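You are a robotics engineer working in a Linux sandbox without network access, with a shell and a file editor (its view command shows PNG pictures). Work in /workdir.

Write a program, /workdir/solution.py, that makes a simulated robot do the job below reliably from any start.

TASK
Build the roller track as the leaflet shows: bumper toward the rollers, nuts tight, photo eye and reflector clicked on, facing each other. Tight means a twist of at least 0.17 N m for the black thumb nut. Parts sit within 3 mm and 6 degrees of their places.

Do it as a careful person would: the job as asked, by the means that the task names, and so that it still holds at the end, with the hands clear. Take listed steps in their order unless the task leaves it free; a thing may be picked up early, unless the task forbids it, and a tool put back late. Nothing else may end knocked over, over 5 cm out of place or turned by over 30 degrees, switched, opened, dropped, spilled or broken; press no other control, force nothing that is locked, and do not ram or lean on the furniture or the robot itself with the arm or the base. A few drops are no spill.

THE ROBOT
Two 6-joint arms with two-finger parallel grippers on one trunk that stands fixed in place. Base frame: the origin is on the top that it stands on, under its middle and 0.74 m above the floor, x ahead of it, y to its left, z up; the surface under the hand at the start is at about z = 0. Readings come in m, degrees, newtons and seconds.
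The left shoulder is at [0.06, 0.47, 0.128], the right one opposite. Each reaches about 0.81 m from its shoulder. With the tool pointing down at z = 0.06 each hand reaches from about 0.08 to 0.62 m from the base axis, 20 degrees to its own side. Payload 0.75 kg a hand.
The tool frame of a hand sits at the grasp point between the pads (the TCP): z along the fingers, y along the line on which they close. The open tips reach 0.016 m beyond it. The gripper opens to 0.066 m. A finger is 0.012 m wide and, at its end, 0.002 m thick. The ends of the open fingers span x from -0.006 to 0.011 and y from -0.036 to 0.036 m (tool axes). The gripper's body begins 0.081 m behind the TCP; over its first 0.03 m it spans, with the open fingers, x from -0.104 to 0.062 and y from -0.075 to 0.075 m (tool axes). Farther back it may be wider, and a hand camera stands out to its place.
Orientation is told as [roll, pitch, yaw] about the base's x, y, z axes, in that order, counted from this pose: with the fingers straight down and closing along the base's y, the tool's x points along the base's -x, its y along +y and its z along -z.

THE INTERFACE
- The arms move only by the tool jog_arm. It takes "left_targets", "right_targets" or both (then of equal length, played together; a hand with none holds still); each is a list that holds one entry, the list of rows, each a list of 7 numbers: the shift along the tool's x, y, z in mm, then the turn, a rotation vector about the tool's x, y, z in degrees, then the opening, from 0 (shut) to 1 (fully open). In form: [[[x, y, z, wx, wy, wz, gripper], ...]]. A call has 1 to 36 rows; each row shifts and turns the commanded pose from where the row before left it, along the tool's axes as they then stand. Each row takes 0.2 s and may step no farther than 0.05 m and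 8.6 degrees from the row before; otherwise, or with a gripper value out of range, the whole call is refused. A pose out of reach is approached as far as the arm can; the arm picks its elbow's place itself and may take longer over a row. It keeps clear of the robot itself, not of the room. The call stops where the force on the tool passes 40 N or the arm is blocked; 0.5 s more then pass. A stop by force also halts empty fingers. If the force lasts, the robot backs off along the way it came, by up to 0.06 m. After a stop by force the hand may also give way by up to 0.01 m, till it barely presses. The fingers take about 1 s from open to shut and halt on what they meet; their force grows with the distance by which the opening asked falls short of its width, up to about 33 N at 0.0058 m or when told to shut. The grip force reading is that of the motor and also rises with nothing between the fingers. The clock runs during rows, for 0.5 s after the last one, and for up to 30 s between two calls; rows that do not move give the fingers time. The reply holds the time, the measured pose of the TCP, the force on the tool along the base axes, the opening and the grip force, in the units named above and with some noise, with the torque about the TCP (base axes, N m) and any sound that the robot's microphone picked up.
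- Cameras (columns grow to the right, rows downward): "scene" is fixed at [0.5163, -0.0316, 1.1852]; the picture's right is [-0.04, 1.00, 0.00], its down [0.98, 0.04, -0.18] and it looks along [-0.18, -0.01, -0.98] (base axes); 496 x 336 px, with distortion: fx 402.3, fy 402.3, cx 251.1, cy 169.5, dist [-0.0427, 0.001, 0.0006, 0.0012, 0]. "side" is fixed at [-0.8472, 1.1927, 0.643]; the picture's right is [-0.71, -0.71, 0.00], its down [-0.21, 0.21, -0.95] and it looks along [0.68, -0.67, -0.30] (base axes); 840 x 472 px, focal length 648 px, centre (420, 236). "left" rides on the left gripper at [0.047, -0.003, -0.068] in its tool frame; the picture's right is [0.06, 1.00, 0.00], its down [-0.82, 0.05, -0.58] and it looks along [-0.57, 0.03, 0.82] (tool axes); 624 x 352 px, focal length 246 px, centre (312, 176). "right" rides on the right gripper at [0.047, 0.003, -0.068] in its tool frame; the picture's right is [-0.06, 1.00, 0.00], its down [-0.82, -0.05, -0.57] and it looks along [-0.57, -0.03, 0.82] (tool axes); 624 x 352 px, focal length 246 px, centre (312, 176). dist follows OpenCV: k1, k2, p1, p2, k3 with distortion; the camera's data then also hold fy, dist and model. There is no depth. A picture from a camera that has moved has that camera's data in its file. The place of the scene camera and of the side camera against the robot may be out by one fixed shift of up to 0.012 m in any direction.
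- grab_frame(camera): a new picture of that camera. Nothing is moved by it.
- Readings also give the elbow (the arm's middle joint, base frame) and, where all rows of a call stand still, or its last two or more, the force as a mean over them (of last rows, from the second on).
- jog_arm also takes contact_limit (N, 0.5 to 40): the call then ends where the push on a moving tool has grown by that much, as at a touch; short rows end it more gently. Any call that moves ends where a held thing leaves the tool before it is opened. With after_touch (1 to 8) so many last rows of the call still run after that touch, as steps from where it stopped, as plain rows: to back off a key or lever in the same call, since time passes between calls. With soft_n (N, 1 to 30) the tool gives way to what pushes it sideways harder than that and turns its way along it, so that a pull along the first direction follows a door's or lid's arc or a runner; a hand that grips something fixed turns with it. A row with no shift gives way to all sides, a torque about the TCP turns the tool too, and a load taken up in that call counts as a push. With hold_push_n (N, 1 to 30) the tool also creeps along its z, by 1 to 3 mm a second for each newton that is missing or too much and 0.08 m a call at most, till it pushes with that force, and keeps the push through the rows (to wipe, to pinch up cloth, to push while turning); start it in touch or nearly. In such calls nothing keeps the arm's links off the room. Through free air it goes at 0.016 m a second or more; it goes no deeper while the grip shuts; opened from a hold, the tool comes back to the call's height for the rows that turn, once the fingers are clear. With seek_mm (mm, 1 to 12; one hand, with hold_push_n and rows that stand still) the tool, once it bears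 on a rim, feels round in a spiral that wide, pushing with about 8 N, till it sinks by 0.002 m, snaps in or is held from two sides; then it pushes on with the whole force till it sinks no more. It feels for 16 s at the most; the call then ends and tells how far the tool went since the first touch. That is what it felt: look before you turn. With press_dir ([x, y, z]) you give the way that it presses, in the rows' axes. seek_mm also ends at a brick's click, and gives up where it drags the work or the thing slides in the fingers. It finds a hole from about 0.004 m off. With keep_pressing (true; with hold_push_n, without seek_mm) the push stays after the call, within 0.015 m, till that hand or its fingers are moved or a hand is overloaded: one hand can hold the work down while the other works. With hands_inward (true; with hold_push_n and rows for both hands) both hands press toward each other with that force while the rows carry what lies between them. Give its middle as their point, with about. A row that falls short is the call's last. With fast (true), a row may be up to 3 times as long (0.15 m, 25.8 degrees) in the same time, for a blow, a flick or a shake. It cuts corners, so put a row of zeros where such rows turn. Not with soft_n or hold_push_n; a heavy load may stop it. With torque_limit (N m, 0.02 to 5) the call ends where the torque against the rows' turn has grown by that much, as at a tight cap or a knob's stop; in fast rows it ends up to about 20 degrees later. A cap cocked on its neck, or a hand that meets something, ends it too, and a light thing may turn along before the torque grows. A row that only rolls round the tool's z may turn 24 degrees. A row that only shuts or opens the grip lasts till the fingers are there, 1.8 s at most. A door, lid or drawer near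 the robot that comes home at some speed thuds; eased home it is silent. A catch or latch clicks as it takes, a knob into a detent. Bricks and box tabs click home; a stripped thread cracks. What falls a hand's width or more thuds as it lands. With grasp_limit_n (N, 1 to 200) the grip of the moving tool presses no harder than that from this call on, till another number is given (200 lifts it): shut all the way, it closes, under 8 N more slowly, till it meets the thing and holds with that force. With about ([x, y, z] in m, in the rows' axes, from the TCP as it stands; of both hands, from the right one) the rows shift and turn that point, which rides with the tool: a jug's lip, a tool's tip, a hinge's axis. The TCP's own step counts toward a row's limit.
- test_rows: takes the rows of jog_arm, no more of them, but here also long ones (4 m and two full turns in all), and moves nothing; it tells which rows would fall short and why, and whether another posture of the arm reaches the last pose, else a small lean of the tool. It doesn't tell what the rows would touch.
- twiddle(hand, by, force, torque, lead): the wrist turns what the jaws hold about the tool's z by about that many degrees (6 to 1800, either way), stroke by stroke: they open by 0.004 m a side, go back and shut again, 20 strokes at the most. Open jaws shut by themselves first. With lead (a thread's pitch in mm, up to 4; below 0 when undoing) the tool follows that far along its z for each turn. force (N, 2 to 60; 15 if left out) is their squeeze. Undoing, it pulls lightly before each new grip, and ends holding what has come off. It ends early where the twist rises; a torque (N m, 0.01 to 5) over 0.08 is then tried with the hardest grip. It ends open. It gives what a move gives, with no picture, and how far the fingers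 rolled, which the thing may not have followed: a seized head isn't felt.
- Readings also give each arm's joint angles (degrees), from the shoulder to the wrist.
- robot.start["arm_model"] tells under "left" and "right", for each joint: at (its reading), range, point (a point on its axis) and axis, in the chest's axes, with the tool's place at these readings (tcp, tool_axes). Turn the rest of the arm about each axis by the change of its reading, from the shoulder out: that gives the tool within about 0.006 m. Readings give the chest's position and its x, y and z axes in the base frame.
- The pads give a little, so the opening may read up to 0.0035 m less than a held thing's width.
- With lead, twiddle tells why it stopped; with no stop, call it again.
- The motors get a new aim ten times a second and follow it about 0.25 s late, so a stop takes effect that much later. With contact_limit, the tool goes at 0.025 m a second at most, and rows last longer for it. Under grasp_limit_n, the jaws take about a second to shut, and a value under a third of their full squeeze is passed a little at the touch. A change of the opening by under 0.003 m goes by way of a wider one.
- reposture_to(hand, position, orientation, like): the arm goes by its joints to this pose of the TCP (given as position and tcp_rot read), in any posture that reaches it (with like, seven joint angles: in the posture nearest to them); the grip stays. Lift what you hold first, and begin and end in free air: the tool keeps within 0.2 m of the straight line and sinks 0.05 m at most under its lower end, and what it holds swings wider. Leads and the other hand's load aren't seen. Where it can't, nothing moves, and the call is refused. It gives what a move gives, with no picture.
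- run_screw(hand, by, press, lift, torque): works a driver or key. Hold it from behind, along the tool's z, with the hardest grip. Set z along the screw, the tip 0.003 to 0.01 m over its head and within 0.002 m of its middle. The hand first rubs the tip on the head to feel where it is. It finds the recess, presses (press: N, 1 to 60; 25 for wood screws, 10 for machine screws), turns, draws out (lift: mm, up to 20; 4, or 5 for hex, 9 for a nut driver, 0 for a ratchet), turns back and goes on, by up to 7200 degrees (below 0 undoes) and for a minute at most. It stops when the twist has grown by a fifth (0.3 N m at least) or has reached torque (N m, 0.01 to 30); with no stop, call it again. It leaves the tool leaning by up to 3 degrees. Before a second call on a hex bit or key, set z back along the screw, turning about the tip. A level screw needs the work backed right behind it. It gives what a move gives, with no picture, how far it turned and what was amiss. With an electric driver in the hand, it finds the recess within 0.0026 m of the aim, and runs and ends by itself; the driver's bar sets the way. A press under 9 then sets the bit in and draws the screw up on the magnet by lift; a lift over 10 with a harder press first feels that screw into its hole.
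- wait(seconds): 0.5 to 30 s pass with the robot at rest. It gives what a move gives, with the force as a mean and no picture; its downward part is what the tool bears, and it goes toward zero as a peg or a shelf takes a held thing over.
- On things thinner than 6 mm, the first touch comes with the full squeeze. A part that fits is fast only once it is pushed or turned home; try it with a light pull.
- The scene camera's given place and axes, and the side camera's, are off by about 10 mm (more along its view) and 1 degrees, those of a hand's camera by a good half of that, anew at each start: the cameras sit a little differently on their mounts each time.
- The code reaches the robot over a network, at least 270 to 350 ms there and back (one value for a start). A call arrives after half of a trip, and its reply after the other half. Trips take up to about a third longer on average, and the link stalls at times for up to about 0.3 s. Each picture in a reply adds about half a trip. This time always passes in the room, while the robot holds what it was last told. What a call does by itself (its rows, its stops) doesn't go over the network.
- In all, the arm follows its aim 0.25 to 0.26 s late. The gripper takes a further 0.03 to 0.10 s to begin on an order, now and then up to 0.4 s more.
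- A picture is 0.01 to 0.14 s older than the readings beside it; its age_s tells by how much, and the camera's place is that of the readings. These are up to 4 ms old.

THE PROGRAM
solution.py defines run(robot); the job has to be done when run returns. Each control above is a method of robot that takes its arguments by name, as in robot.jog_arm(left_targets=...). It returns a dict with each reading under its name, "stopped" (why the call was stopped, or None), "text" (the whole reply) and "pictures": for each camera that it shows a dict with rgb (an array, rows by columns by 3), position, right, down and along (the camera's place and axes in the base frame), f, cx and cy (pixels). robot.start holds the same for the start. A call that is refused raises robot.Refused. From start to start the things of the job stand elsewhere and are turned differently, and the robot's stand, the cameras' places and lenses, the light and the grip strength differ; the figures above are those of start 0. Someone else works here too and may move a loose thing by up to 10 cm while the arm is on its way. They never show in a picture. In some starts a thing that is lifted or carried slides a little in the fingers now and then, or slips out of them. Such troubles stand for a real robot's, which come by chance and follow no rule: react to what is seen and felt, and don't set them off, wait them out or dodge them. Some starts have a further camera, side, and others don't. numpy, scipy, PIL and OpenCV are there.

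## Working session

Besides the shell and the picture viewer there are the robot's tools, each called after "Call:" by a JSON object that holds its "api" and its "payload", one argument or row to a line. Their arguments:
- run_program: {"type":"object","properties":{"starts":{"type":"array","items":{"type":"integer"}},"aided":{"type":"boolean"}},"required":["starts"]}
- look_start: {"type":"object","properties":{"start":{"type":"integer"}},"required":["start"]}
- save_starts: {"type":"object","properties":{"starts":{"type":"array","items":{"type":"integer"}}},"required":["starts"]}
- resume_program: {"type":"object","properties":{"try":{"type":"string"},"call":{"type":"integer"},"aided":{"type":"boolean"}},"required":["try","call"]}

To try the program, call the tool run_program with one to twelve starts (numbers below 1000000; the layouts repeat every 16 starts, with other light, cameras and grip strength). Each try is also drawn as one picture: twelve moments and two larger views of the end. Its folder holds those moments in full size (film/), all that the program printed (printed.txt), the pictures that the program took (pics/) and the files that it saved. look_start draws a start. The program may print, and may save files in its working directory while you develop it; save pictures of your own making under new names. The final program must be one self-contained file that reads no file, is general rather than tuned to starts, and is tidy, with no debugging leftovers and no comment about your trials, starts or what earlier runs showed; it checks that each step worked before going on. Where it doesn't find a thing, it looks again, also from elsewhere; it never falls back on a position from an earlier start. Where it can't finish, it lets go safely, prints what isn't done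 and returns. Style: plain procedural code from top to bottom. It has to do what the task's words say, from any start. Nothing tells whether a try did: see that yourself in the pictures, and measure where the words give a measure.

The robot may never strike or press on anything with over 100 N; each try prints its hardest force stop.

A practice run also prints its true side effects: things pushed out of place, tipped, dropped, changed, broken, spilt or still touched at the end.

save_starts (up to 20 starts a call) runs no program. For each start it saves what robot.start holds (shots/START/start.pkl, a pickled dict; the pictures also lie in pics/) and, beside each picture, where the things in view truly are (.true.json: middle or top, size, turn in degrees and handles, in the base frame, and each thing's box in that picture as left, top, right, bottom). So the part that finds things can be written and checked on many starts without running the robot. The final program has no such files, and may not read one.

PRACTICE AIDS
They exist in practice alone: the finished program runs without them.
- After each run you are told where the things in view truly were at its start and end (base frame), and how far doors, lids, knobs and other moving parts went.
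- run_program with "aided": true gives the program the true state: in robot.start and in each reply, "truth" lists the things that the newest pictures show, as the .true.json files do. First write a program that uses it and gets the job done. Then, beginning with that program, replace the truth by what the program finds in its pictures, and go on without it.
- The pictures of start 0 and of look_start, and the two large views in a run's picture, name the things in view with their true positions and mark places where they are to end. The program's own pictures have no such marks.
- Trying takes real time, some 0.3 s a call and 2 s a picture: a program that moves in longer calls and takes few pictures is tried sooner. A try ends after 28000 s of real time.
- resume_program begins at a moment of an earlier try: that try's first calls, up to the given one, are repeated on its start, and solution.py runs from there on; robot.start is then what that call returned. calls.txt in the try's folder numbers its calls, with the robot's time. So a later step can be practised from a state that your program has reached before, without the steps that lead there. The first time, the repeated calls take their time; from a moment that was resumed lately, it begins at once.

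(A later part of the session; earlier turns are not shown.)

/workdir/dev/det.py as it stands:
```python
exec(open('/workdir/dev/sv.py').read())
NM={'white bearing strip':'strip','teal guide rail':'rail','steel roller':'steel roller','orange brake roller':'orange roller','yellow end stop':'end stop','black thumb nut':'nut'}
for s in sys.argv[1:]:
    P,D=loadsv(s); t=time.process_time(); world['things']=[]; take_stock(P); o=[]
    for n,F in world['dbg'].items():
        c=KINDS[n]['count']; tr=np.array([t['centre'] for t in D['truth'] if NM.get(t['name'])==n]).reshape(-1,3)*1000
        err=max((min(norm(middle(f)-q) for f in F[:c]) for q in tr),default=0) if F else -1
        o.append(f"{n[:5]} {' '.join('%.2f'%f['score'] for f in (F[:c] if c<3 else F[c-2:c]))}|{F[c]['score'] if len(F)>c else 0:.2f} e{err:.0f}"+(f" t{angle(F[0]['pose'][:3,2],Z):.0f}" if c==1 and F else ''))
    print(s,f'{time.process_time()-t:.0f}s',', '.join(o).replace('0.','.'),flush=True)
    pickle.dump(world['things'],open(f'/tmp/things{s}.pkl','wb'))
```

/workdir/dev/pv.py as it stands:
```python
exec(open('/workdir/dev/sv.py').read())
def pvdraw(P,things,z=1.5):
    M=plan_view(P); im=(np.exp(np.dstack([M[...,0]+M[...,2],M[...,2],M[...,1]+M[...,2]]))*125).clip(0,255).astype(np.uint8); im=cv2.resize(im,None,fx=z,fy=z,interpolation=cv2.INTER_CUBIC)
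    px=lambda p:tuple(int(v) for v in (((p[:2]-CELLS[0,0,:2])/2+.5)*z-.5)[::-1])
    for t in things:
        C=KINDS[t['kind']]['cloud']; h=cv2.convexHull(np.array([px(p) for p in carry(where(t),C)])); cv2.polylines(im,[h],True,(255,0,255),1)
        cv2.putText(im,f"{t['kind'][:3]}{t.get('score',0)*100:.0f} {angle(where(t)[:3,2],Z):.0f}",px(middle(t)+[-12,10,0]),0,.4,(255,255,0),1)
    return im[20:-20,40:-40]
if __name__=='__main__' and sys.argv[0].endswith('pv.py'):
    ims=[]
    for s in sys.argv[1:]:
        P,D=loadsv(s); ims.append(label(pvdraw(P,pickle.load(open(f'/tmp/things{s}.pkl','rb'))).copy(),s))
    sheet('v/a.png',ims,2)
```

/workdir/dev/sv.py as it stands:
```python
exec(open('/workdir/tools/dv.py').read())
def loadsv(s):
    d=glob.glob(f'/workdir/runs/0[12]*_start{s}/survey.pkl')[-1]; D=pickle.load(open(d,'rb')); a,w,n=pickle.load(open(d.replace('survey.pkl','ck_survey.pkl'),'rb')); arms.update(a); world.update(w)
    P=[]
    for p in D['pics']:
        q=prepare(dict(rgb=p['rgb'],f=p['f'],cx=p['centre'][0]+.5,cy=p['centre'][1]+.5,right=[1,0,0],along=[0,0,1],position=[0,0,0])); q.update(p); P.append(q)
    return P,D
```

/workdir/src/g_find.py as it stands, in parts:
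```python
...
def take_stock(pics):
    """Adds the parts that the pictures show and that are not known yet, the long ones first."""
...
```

View /workdir/v/a.png

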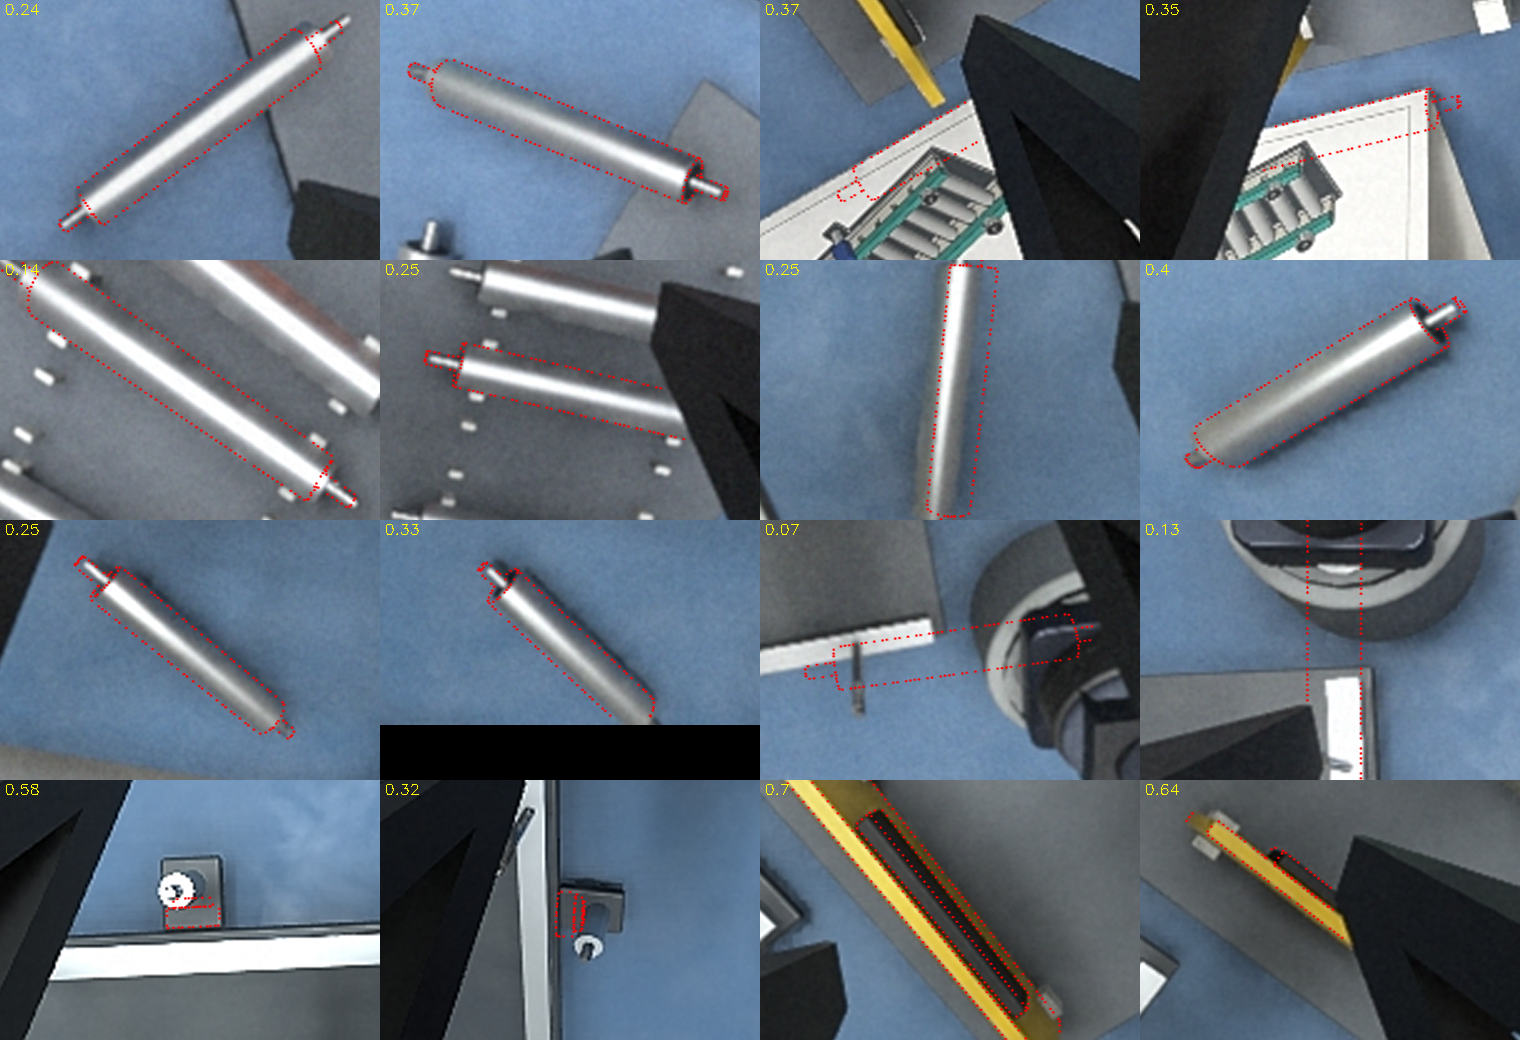

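```bash
cd /workdir
grep -E "torque_limit|ROLLED|NUT \[|grasp_limit" runs/015_start0/log.txt | cut -c1-230 | tail -22; echo; grep -E "torque_limit|ROLLED|NUT \[|grasp_limit" runs/016_start0/log.txt | cut -c1-200 | head -22; tail -5 runs/016_start0/printed.txt; grep -h twiddle runs/014_start0/log.txt | cut -c1-420
```

```text
[193 399s] ROLLED 279.2577152564203 [-0.34 -0.87 21.06]
[195 401s] NUT [-0.3   0.58  2.05]
[199 408s]   > jog_arm {'grasp_limit_n': 12} F [0.4, 0.5, 0.2] M [-0.11, -0.09, 0.03] open 0.0226 10.4 
[200 413s]   > jog_arm {'torque_limit': 0.12} F [-0.9, -2.4, -1.0] M [-0.17, 0.16, 0.0] open 0.0218 10.0 
[200 413s] ROLLED 279.2647418507481 [-0.82  2.03 21.19]
[202 415s] NUT [-0.35  0.59  1.42]
[206 423s]   > jog_arm {'grasp_limit_n': 12} F [1.8, 6.9, -0.6] M [-0.22, 0.09, -0.02] open 0.0222 9.8 
[207 428s]   > jog_arm {'torque_limit': 0.12} F [0.6, 1.7, -0.6] M [-0.15, 0.04, 0.1] open 0.0218 9.5 
[207 428s] ROLLED 279.26568831265627 [-0.54 -0.73 19.79]
[209 430s] NUT [-0.52  0.31  0.29]
[212 437s]   > jog_arm {'grasp_limit_n': 12} F [-0.6, -2.9, 0.1] M [-0.23, -0.03, 0.02] open 0.0222 9.9 
[213 441s]   > jog_arm {'torque_limit': 0.12} F [-2.1, -3.7, 0.4] M [-0.18, 0.14, 0.02] open 0.0218 10.0 
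[213 441s] ROLLED 279.6316512475558 [-0.55  1.44 19.94]
[215 442s] NUT [-0.21  0.68  0.04]
[218 449s]   > jog_arm {'grasp_limit_n': 12} F [4.8, 11.1, 1.1] M [-0.27, 0.15, -0.02] open 0.0226 8.9 
[219 455s]   > jog_arm {'torque_limit': 0.12} F [4.4, 7.6, 0.2] M [-0.27, 0.21, 0.16] open 0.0218 11.0 
[219 455s] ROLLED 278.3302572198647 [-0.63 -0.84 18.94]
[221 456s] NUT [-0.16  0.64 -0.84]
[226 465s]   > jog_arm {'grasp_limit_n': 12} F [-2.8, -3.1, -0.4] M [0.33, -0.14, -0.06] open 0.0218 10.2 
[227 468s]   > jog_arm {'torque_limit': 0.12} F [-2.5, -1.7, 1.5] M [0.15, -0.08, 0.02] open 0.0086 1.3 stopped in row 7 (right hand): the torque grew by the amount asked; the commanded pose is now the measured one
[227 468s] ROLLED 97.85370063034169 [  2.68 -10.87  19.83]
[229 470s] NUT [-0.37  1.93 -0.22]

[214 446s]   > jog_arm {'grasp_limit_n': 200} F [-3.7, -6.6, -0.2] M [0.47, -0.07, -0.02] open 0.0215 33.1 
[215 458s]   > jog_arm {'torque_limit': 0.2} F [7.9, 16.8, -3.9] M [-0.5, 0.06, 0.07] open 0.0215 33.0 
[216 461s]   > jog_arm {'torque_limit': 0.2} F [7.6, 14.1, -2.0] M [-0.34, 0.36, 0.01] open 0.0215 32.9 
[216 461s] ROLLED 276.2870482272866 [ 0.   -2.54 19.12]
[218 462s] NUT [-0.42  0.49 -0.37] [320.41 -12.63   0.     0.     0.     9.55]
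[222 477s]   > jog_arm {'grasp_limit_n': 200} F [-3.3, -3.4, 1.6] M [0.05, 0.02, -0.01] open 0.0218 33.0 
[223 488s]   > jog_arm {'torque_limit': 0.2} F [3.1, 8.7, -4.4] M [0.06, -0.16, 0.0] open 0.0211 32.6 
[224 491s]   > jog_arm {'torque_limit': 0.2} F [4.2, 8.5, -4.6] M [0.17, -0.17, 0.22] open 0.0211 33.1 
[224 491s] ROLLED 274.5764092943556 [-0.24 -1.16 19.87]
[226 492s] NUT [-0.32  0.77 -0.48] [320.23 -12.9    0.     0.     0.     9.61]
[229 502s]   > jog_arm {'grasp_limit_n': 200} F [2.4, 5.4, -0.5] M [-0.12, -0.13, 0.05] open 0.0226 33.1 
[230 508s]   > jog_arm {'torque_limit': 0.2} F [-0.6, -2.7, -0.4] M [0.12, 0.09, 0.36] open 0.0215 33.1 
[230 508s] ROLLED 36.855071394478436 [ 0.34  1.04 19.66]
[232 509s] NUT [ 0.22  0.72 -0.72] [320.32 -13.24   0.     0.     0.     9.49]
[235 514s]   > jog_arm {'grasp_limit_n': 200} F [4.5, 8.4, 2.0] M [-0.17, 0.34, 0.03] open 0.0222 33.4 
[236 518s]   > jog_arm {'torque_limit': 0.3} F [-1.6, -4.8, -3.5] M [0.2, -0.05, 0.11] open 0.0215 32.7 
[236 518s] ROLLED 38.164410594797644 [ 0.62  1.81 19.78]
[238 520s] NUT [ 0.08  0.75 -0.65] [320.13 -13.29   0.     0.     0.     9.47]
[242 526s]   > jog_arm {'grasp_limit_n': 200} F [2.5, 4.7, 0.4] M [0.05, 0.07, 0.13] open 0.0215 32.3 
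[243 530s]   > jog_arm {'torque_limit': 0.45} F [1.4, 2.8, 7.3] M [-0.33, 0.28, 0.64] open 0.0222 32.9 
[243 530s] ROLLED 35.071842268551435 [-2.28 -0.77 19.91]
[245 531s] NUT [ 0.25  0.71 -0.78] [320.17 -13.3    0.     0.     0.     9.45]
[168 428s]   > twiddle {'hand': 'right', 'by': 720, 'force': 15, 'torque': 0.25, 'lead': 1} F [-0.5, -1.0, 0.2] M [0.02, -0.04, -0.02] open 0.0659 0.1 fingers rolled: 431.0 / strokes: 6 / stopped: the twist at the wrist rose to the torque asked for
[170 521s]   > twiddle {'hand': 'right', 'by': 720, 'force': 15, 'torque': 0.25, 'lead': 1} F [-1.0, -1.3, 0.2] M [0.02, -0.06, 0.07] open 0.0659 0.1 fingers rolled: 124.0 / strokes: 5 / stopped: the twist at the wrist rose to the torque asked for
[172 536s]   > twiddle {'hand': 'right', 'by': 720, 'force': 15, 'torque': 0.25, 'lead': 1} F [1.3, 1.9, 1.4] M [-0.13, -0.03, 0.1] open 0.0402 0.1 fingers rolled: 0.0 / strokes: 2 / stopped: the twist at the wrist rose to the torque asked for
[174 549s]   > twiddle {'hand': 'right', 'by': 720, 'force': 15, 'torque': 0.25, 'lead': 1} F [-0.2, 0.4, -0.1] M [-0.05, -0.04, 0.01] open 0.0374 0.1 fingers rolled: 0.0 / strokes: 2 / stopped: the twist at the wrist rose to the torque asked for
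```

```bash
cd /workdir && ls && wc -l src/* dev/*.py tools/*
```

```text
dev
pics
runs
shots
solution.py
src
start0
tools
v
   167 src/a_geo.py
    53 src/b_shapes.py
   225 src/c_see.py
   188 src/d_arm.py
   213 src/e_plan.py
    78 src/f_move.py
   312 src/g_find.py
   135 src/h_work.py
    25 dev/bed.py
    10 dev/det.py
    43 dev/e1.py
    10 dev/e10.py
    28 dev/e11.py
    28 dev/e12.py
    30 dev/e13.py
    16 dev/e14.py
    16 dev/e2.py
    16 dev/e3.py
    17 dev/e4.py
    16 dev/e5.py
    33 dev/e6.py
    17 dev/e7.py
    13 dev/e8.py
    28 dev/e9.py
    45 dev/fing.py
    62 dev/hook.py
    24 dev/kin.py
    25 dev/kin2.py
    33 dev/kin3.py
    17 dev/leaf.py
    14 dev/leaf2.py
    23 dev/mos.py
    48 dev/parts.py
    20 dev/plan1.py
     5 dev/plan2.py
    13 dev/pv.py
    28 dev/start.py
     7 dev/sv.py
     9 dev/tru.py
    49 dev/x0.py
    80 tools/dv.py
    12 tools/grid.py
     5 tools/mk.py
    11 tools/plot.py
    10 tools/sheet.py
    15 tools/show.py
     8 tools/tr.py
     6 tools/up.py
  2286 total
```

```bash
cd /workdir && cat src/a_geo.py src/b_shapes.py
```

```text
"""Builds the roller track: strips, rollers, end stop, guide rails, nuts, photo eye and reflector.

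Lengths are in mm and poses are 4 x 4 matrices. The readings of the arms are degrees off, so every
grip and every fit is aimed by matching the edges of a model of the part to a hand camera's picture.
"""
import functools

import cv2
import numpy as np
from scipy.optimize import least_squares
from scipy.spatial import ConvexHull
from scipy.spatial.transform import Rotation

cv2.setNumThreads(1)
X, Y, Z = np.eye(3)


# ---------------------------------------------------------------- poses

def pose(shift=(0, 0, 0), turn=(0, 0, 0)):
    """Pose from a shift and a rotation vector in degrees."""
    T = np.eye(4)
    T[:3, :3] = cv2.Rodrigues(np.radians(np.array(turn, float)))[0]
    T[:3, 3] = shift
    return T


def step(v):
    return pose(v[:3], v[3:])


def unstep(T):
    return np.r_[T[:3, 3], np.degrees(Rotation.from_matrix(T[:3, :3]).as_rotvec())]


def frame(x, z, origin):
    """Pose with the given z axis, and with its x axis as near to x as can be."""
    z = unit(z)
    y = unit(np.cross(z, x))
    T = np.eye(4)
    T[:3] = np.c_[np.cross(y, z), y, z, origin]
    return T


def inv(T):
    return np.linalg.inv(T)


def adjoint(T):
    """Takes small steps from the frame of T to the frame that T is given in."""
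    R = T[:3, :3]
    return np.block([[R, np.radians(np.cross(T[:3, 3], R.T).T)], [0 * R, R]])


def carry(T, points):
    return np.asarray(points, float) @ T[:3, :3].T + T[:3, 3]


def norm(v):
    return np.linalg.norm(v, axis=-1)


def unit(v):
    return np.asarray(v, float) / (norm(v)[..., None] + 1e-12)


def angle(a, b):
    return np.degrees(np.arccos(np.clip(unit(a) @ unit(b), -1, 1)))


def heading(v):
    return np.degrees(np.arctan2(v[1], v[0]))


def shifted(T, by):
    return pose(by) @ T


def turned(T, turn, about):
    return pose(about, turn) @ pose(-np.asarray(about, float)) @ T


def spin(axis, degrees):
    return pose(turn=np.asarray(axis) * degrees)


def loose(T, about, mm, degrees):
    """A spread for track: likely shifts along and turns about the axes of the frame that T is given in."""
    sizes = np.diag(np.r_[np.ones(3) * mm, np.ones(3) * degrees])
    return adjoint(inv(T) @ pose(carry(T, about))) @ sizes


# ---------------------------------------------------------------- shapes
# A shape holds points on its edges (place, tangent and the normals of the two faces that meet there),
# tubes, whose outline depends on the view, and convex solids, which hide what lies behind them.

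def solid(corners):
    corners = np.array(corners, float)
    planes = np.unique(ConvexHull(corners).equations.round(4), axis=0)
    return dict(edges=[], tubes=[], solids=[(corners, planes)])


def edge(a, b, n1, n2, gap=2.0):
    a, b = np.array(a, float), np.array(b, float)
    count = max(1, int(norm(b - a) / gap + 0.37))
    places = a + np.outer((np.arange(count) + 0.5) / count, b - a)
    return dict(edges=[np.c_[places, np.tile(np.r_[unit(b - a), n1, n2], (count, 1))]], tubes=[], solids=[])


def join(*shapes):
    return {key: [item for shape in shapes for item in shape[key]] for key in ('edges', 'tubes', 'solids')}


def moved(shape, T):
    R = T[:3, :3]
    return dict(edges=[np.c_[carry(T, e[:, :3]), (e[:, 3:].reshape(-1, 3) @ R.T).reshape(-1, 9)] for e in shape['edges']],
                tubes=[(carry(T, a), carry(T, b), r) for a, b, r in shape['tubes']],
                solids=[(carry(T, corners), planes @ inv(T)) for corners, planes in shape['solids']])


def prism(profile, y0, y1, foot=True):
    """Edges of a profile, given counterclockwise in x and z, drawn out along y."""
    points = [np.array([x, 0.0, z]) for x, z in profile]
    sides = list(zip(points, points[1:] + points[:1]))
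    normals = [unit(np.cross(Y, b - a)) for a, b in sides]
    pieces = []
    for i, (a, b) in enumerate(sides):
        if foot or normals[i][2] > -0.9:
            pieces += [edge(a + y * Y, b + y * Y, normals[i], side * Y) for y, side in ((y0, -1), (y1, 1))]
        if foot or min(normals[i][2], normals[i - 1][2]) > -0.9:
            pieces.append(edge(a + y0 * Y, a + y1 * Y, normals[i], normals[i - 1]))
    return join(*pieces)


def block(xs, ys, zs):
    return solid([(x, y, z) for x in xs for y in ys for z in zs])


def box(xs, ys, zs, foot=True):
    (x0, x1), (y0, y1), (z0, z1) = sorted(xs), sorted(ys), sorted(zs)
    return join(prism([(x0, z0), (x1, z0), (x1, z1), (x0, z1)], y0, y1, foot), block(xs, ys, zs))


def ring(x, y, z, radius, up=1, outer=1):
    turn = np.linspace(0, 2 * np.pi, int(8 + 3.3 * radius), endpoint=False)
    out = np.c_[np.cos(turn), np.sin(turn), 0 * turn]
    points = np.c_[[x, y, z] + radius * out, np.cross(Z, out), np.tile(up * Z, (len(out), 1)), out if outer else 0 * out]
    return dict(edges=[points], tubes=[], solids=[])


def cylinder(x, y, radius, z0, z1, foot=True):
    turn = np.linspace(0, 2 * np.pi, 12, endpoint=False)
    body = solid([(x + radius * np.cos(t), y + radius * np.sin(t), z) for t in turn for z in (z0, z1)])
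    body['tubes'] = [(np.array([x, y, z0], float), np.array([x, y, z1], float), radius)]
    return join(body, ring(x, y, z1, radius), *([ring(x, y, z0, radius, -1)] if foot else []))


def cloud(shape, gap=3.0):
    """Points on the surfaces of a shape's solids."""
    points = []
    for corners, _ in shape['solids']:
        for a, b, c in corners[ConvexHull(corners).simplices]:
            count = int(max(norm(b - a), norm(c - a), norm(c - b)) / gap) + 1
            u, v = np.mgrid[:count + 1, :count + 1].reshape(2, -1, 1) / count
            points.append((a + u * (b - a) + v * (c - a))[(u + v)[:, 0] < 1.001])
    points = np.vstack(points)
    return points[np.unique((points * 1.3 / gap).round(), axis=0, return_index=True)[1]]


def fingers(opening):
    """The fingers and the gripper's front in the tool's frame."""
    blade = [(8.4, 0, 16), (-1.2, 0, 16), (8.4, 1.9, 16), (-1.2, 1.9, 16), (-32, 8.6, -68), (-32, 38, -68),
             (19.5, 25.6, -38.8), (18.5, 5.6, -38.8), (19.5, 38, -68), (18.5, 8.6, -68)]
    root = [(x, y, z) for x, z in ((15, -37), (22, -44), (26, -49), (27.5, -54), (27, -75), (15, -75)) for y in (6, 36)]
    return join(*(solid([(x, side * (opening / 2 + y), z) for x, y, z in part]) for part in (blade, root) for side in (-1, 1)))


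def finger_edges(opening):
    lines = [((8.4, 0, 16), (-1.2, 0, 16), 0.8), ((-1.2, 0, 16), (-25.7, 6.8, -50.8), 2), ((8.4, 1.9, 16), (19.5, 25.6, -38.8), 2)]
    return join(*(edge(*[(x, side * (opening / 2 + y), z) for x, y, z in (a, b)], X, -Z, gap) for a, b, gap in lines for side in (-1, 1)))


def bed_shape():
    """The origin lies on the table amid the four studs, and x points to the end stop."""
    pieces = [box((-150, 176.7), (-75.3, 75.3), (0.3, 9.4))]
    for side in (-1, 1):
        post = [(151, 59), (158.3, 59), (158.3, 68.7), (165.5, 68.7), (165.5, 59), (172.8, 59), (172.8, 74.8), (151, 74.8)]
        pieces += [box((-142.4, 142.4), (58 * side, 72 * side), (9.4, 18.1), False),
                   box((28, 56), (75.3 * side, 109 * side), (0.3, 9)),
                   cylinder(42, 97 * side, 7, 9, 36.7), cylinder(42, 97 * side, 3.75, 36.7, 45.5),
                   cylinder(-105, 65 * side, 2.7, 18, 66), cylinder(105, 65 * side, 2.7, 18, 66),
                   moved(prism([(x, y * side) for x, y in post[::side]], -42, -9.4), pose(turn=(-90, 0, 0))),
                   block((151, 158.3), (59 * side, 74.8 * side), (9, 42)), block((165.5, 172.8), (59 * side, 74.8 * side), (9, 42)),
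                   block((158.3, 165.5), (68.7 * side, 74.8 * side), (9, 42))]
    return join(*pieces)


def strip_shape():
    notches = 35 * (np.arange(8) - 3.5)
    profile = [(-142.5, 0), (142.5, 0), (142.5, 20)]
    for x in notches[::-1]:
        profile += [(x + 5.5, 20), (x + 3.7, 18), (x + 3.7, 9), (x - 3.7, 9), (x - 3.7, 18), (x - 5.5, 20)]
    teeth = zip(np.r_[-142.5, notches + 3.7], np.r_[notches - 3.7, 142.5])
    return join(prism(profile + [(-142.5, 20)], -7, 7), block((-142.5, 142.5), (-7, 7), (0, 9)),
                *(solid([(x, y, z) for x, z in ((a, 9), (b, 9), (a, 18), (b, 18), (a + 1.8, 20), (b - 1.8, 20)) for y in (-7, 7)]) for a, b in teeth),
                *(ring(x, 0, z, 3.3, up, 0) for x in (-105, 105) for z, up in ((0, -1), (20, 1))))


ALONG_X = pose(turn=(0, 90, 0))
BED = bed_shape()
STRIP = strip_shape()
RAIL = join(box((-142.5, 142.5), (-7, 7), (0, 12)), *(ring(x, 0, z, 3.3, up, 0) for x in (-105, 105) for z, up in ((0, -1), (12, 1))))
ROLLER = join(moved(cylinder(0, 0, 10, -54, 54), ALONG_X), *(moved(cylinder(0, 0, 3, 54, 69, False), pose(turn=(0, a, 0))) for a in (90, -90)))
STOP = join(box((-68, 68), (-3, 3), (0, 52)), box((-40, 40), (3, 9), (33.2, 47)))
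NUT = join(cylinder(0, 0, 11.6, 4, 12.7), ring(0, 0, 12.7, 3.15, 1, 0), cylinder(0, 0, 8.7, 0, 4), ring(0, 0, 0, 3.15, -1, 0))
SOCKET = ring(0, 0, 0, 4.2, -1, 0)
EYE = join(box((-9.6, 9.6), (-12.7, 12.7), (0, 33.5)), SOCKET, moved(cylinder(0, 0, 6.7, 9.6, 13), pose((0, 0, 24.4)) @ ALONG_X))
REFLECTOR = join(box((-7.6, 7.6), (-14.6, 14.6), (0, 35.4)), SOCKET, box((7.6, 9.5), (-13.6, 13.6), (12.9, 35.2)))
LEAFLET = moved(box((0, 1.5), (-210, 210), (0, 300)), pose(turn=(0, 32, 0)))
BODY = join(block((-109, 67), (-80, 80), (-200, -77)), block((35, 60), (-14, 14), (-81, -58)))
```

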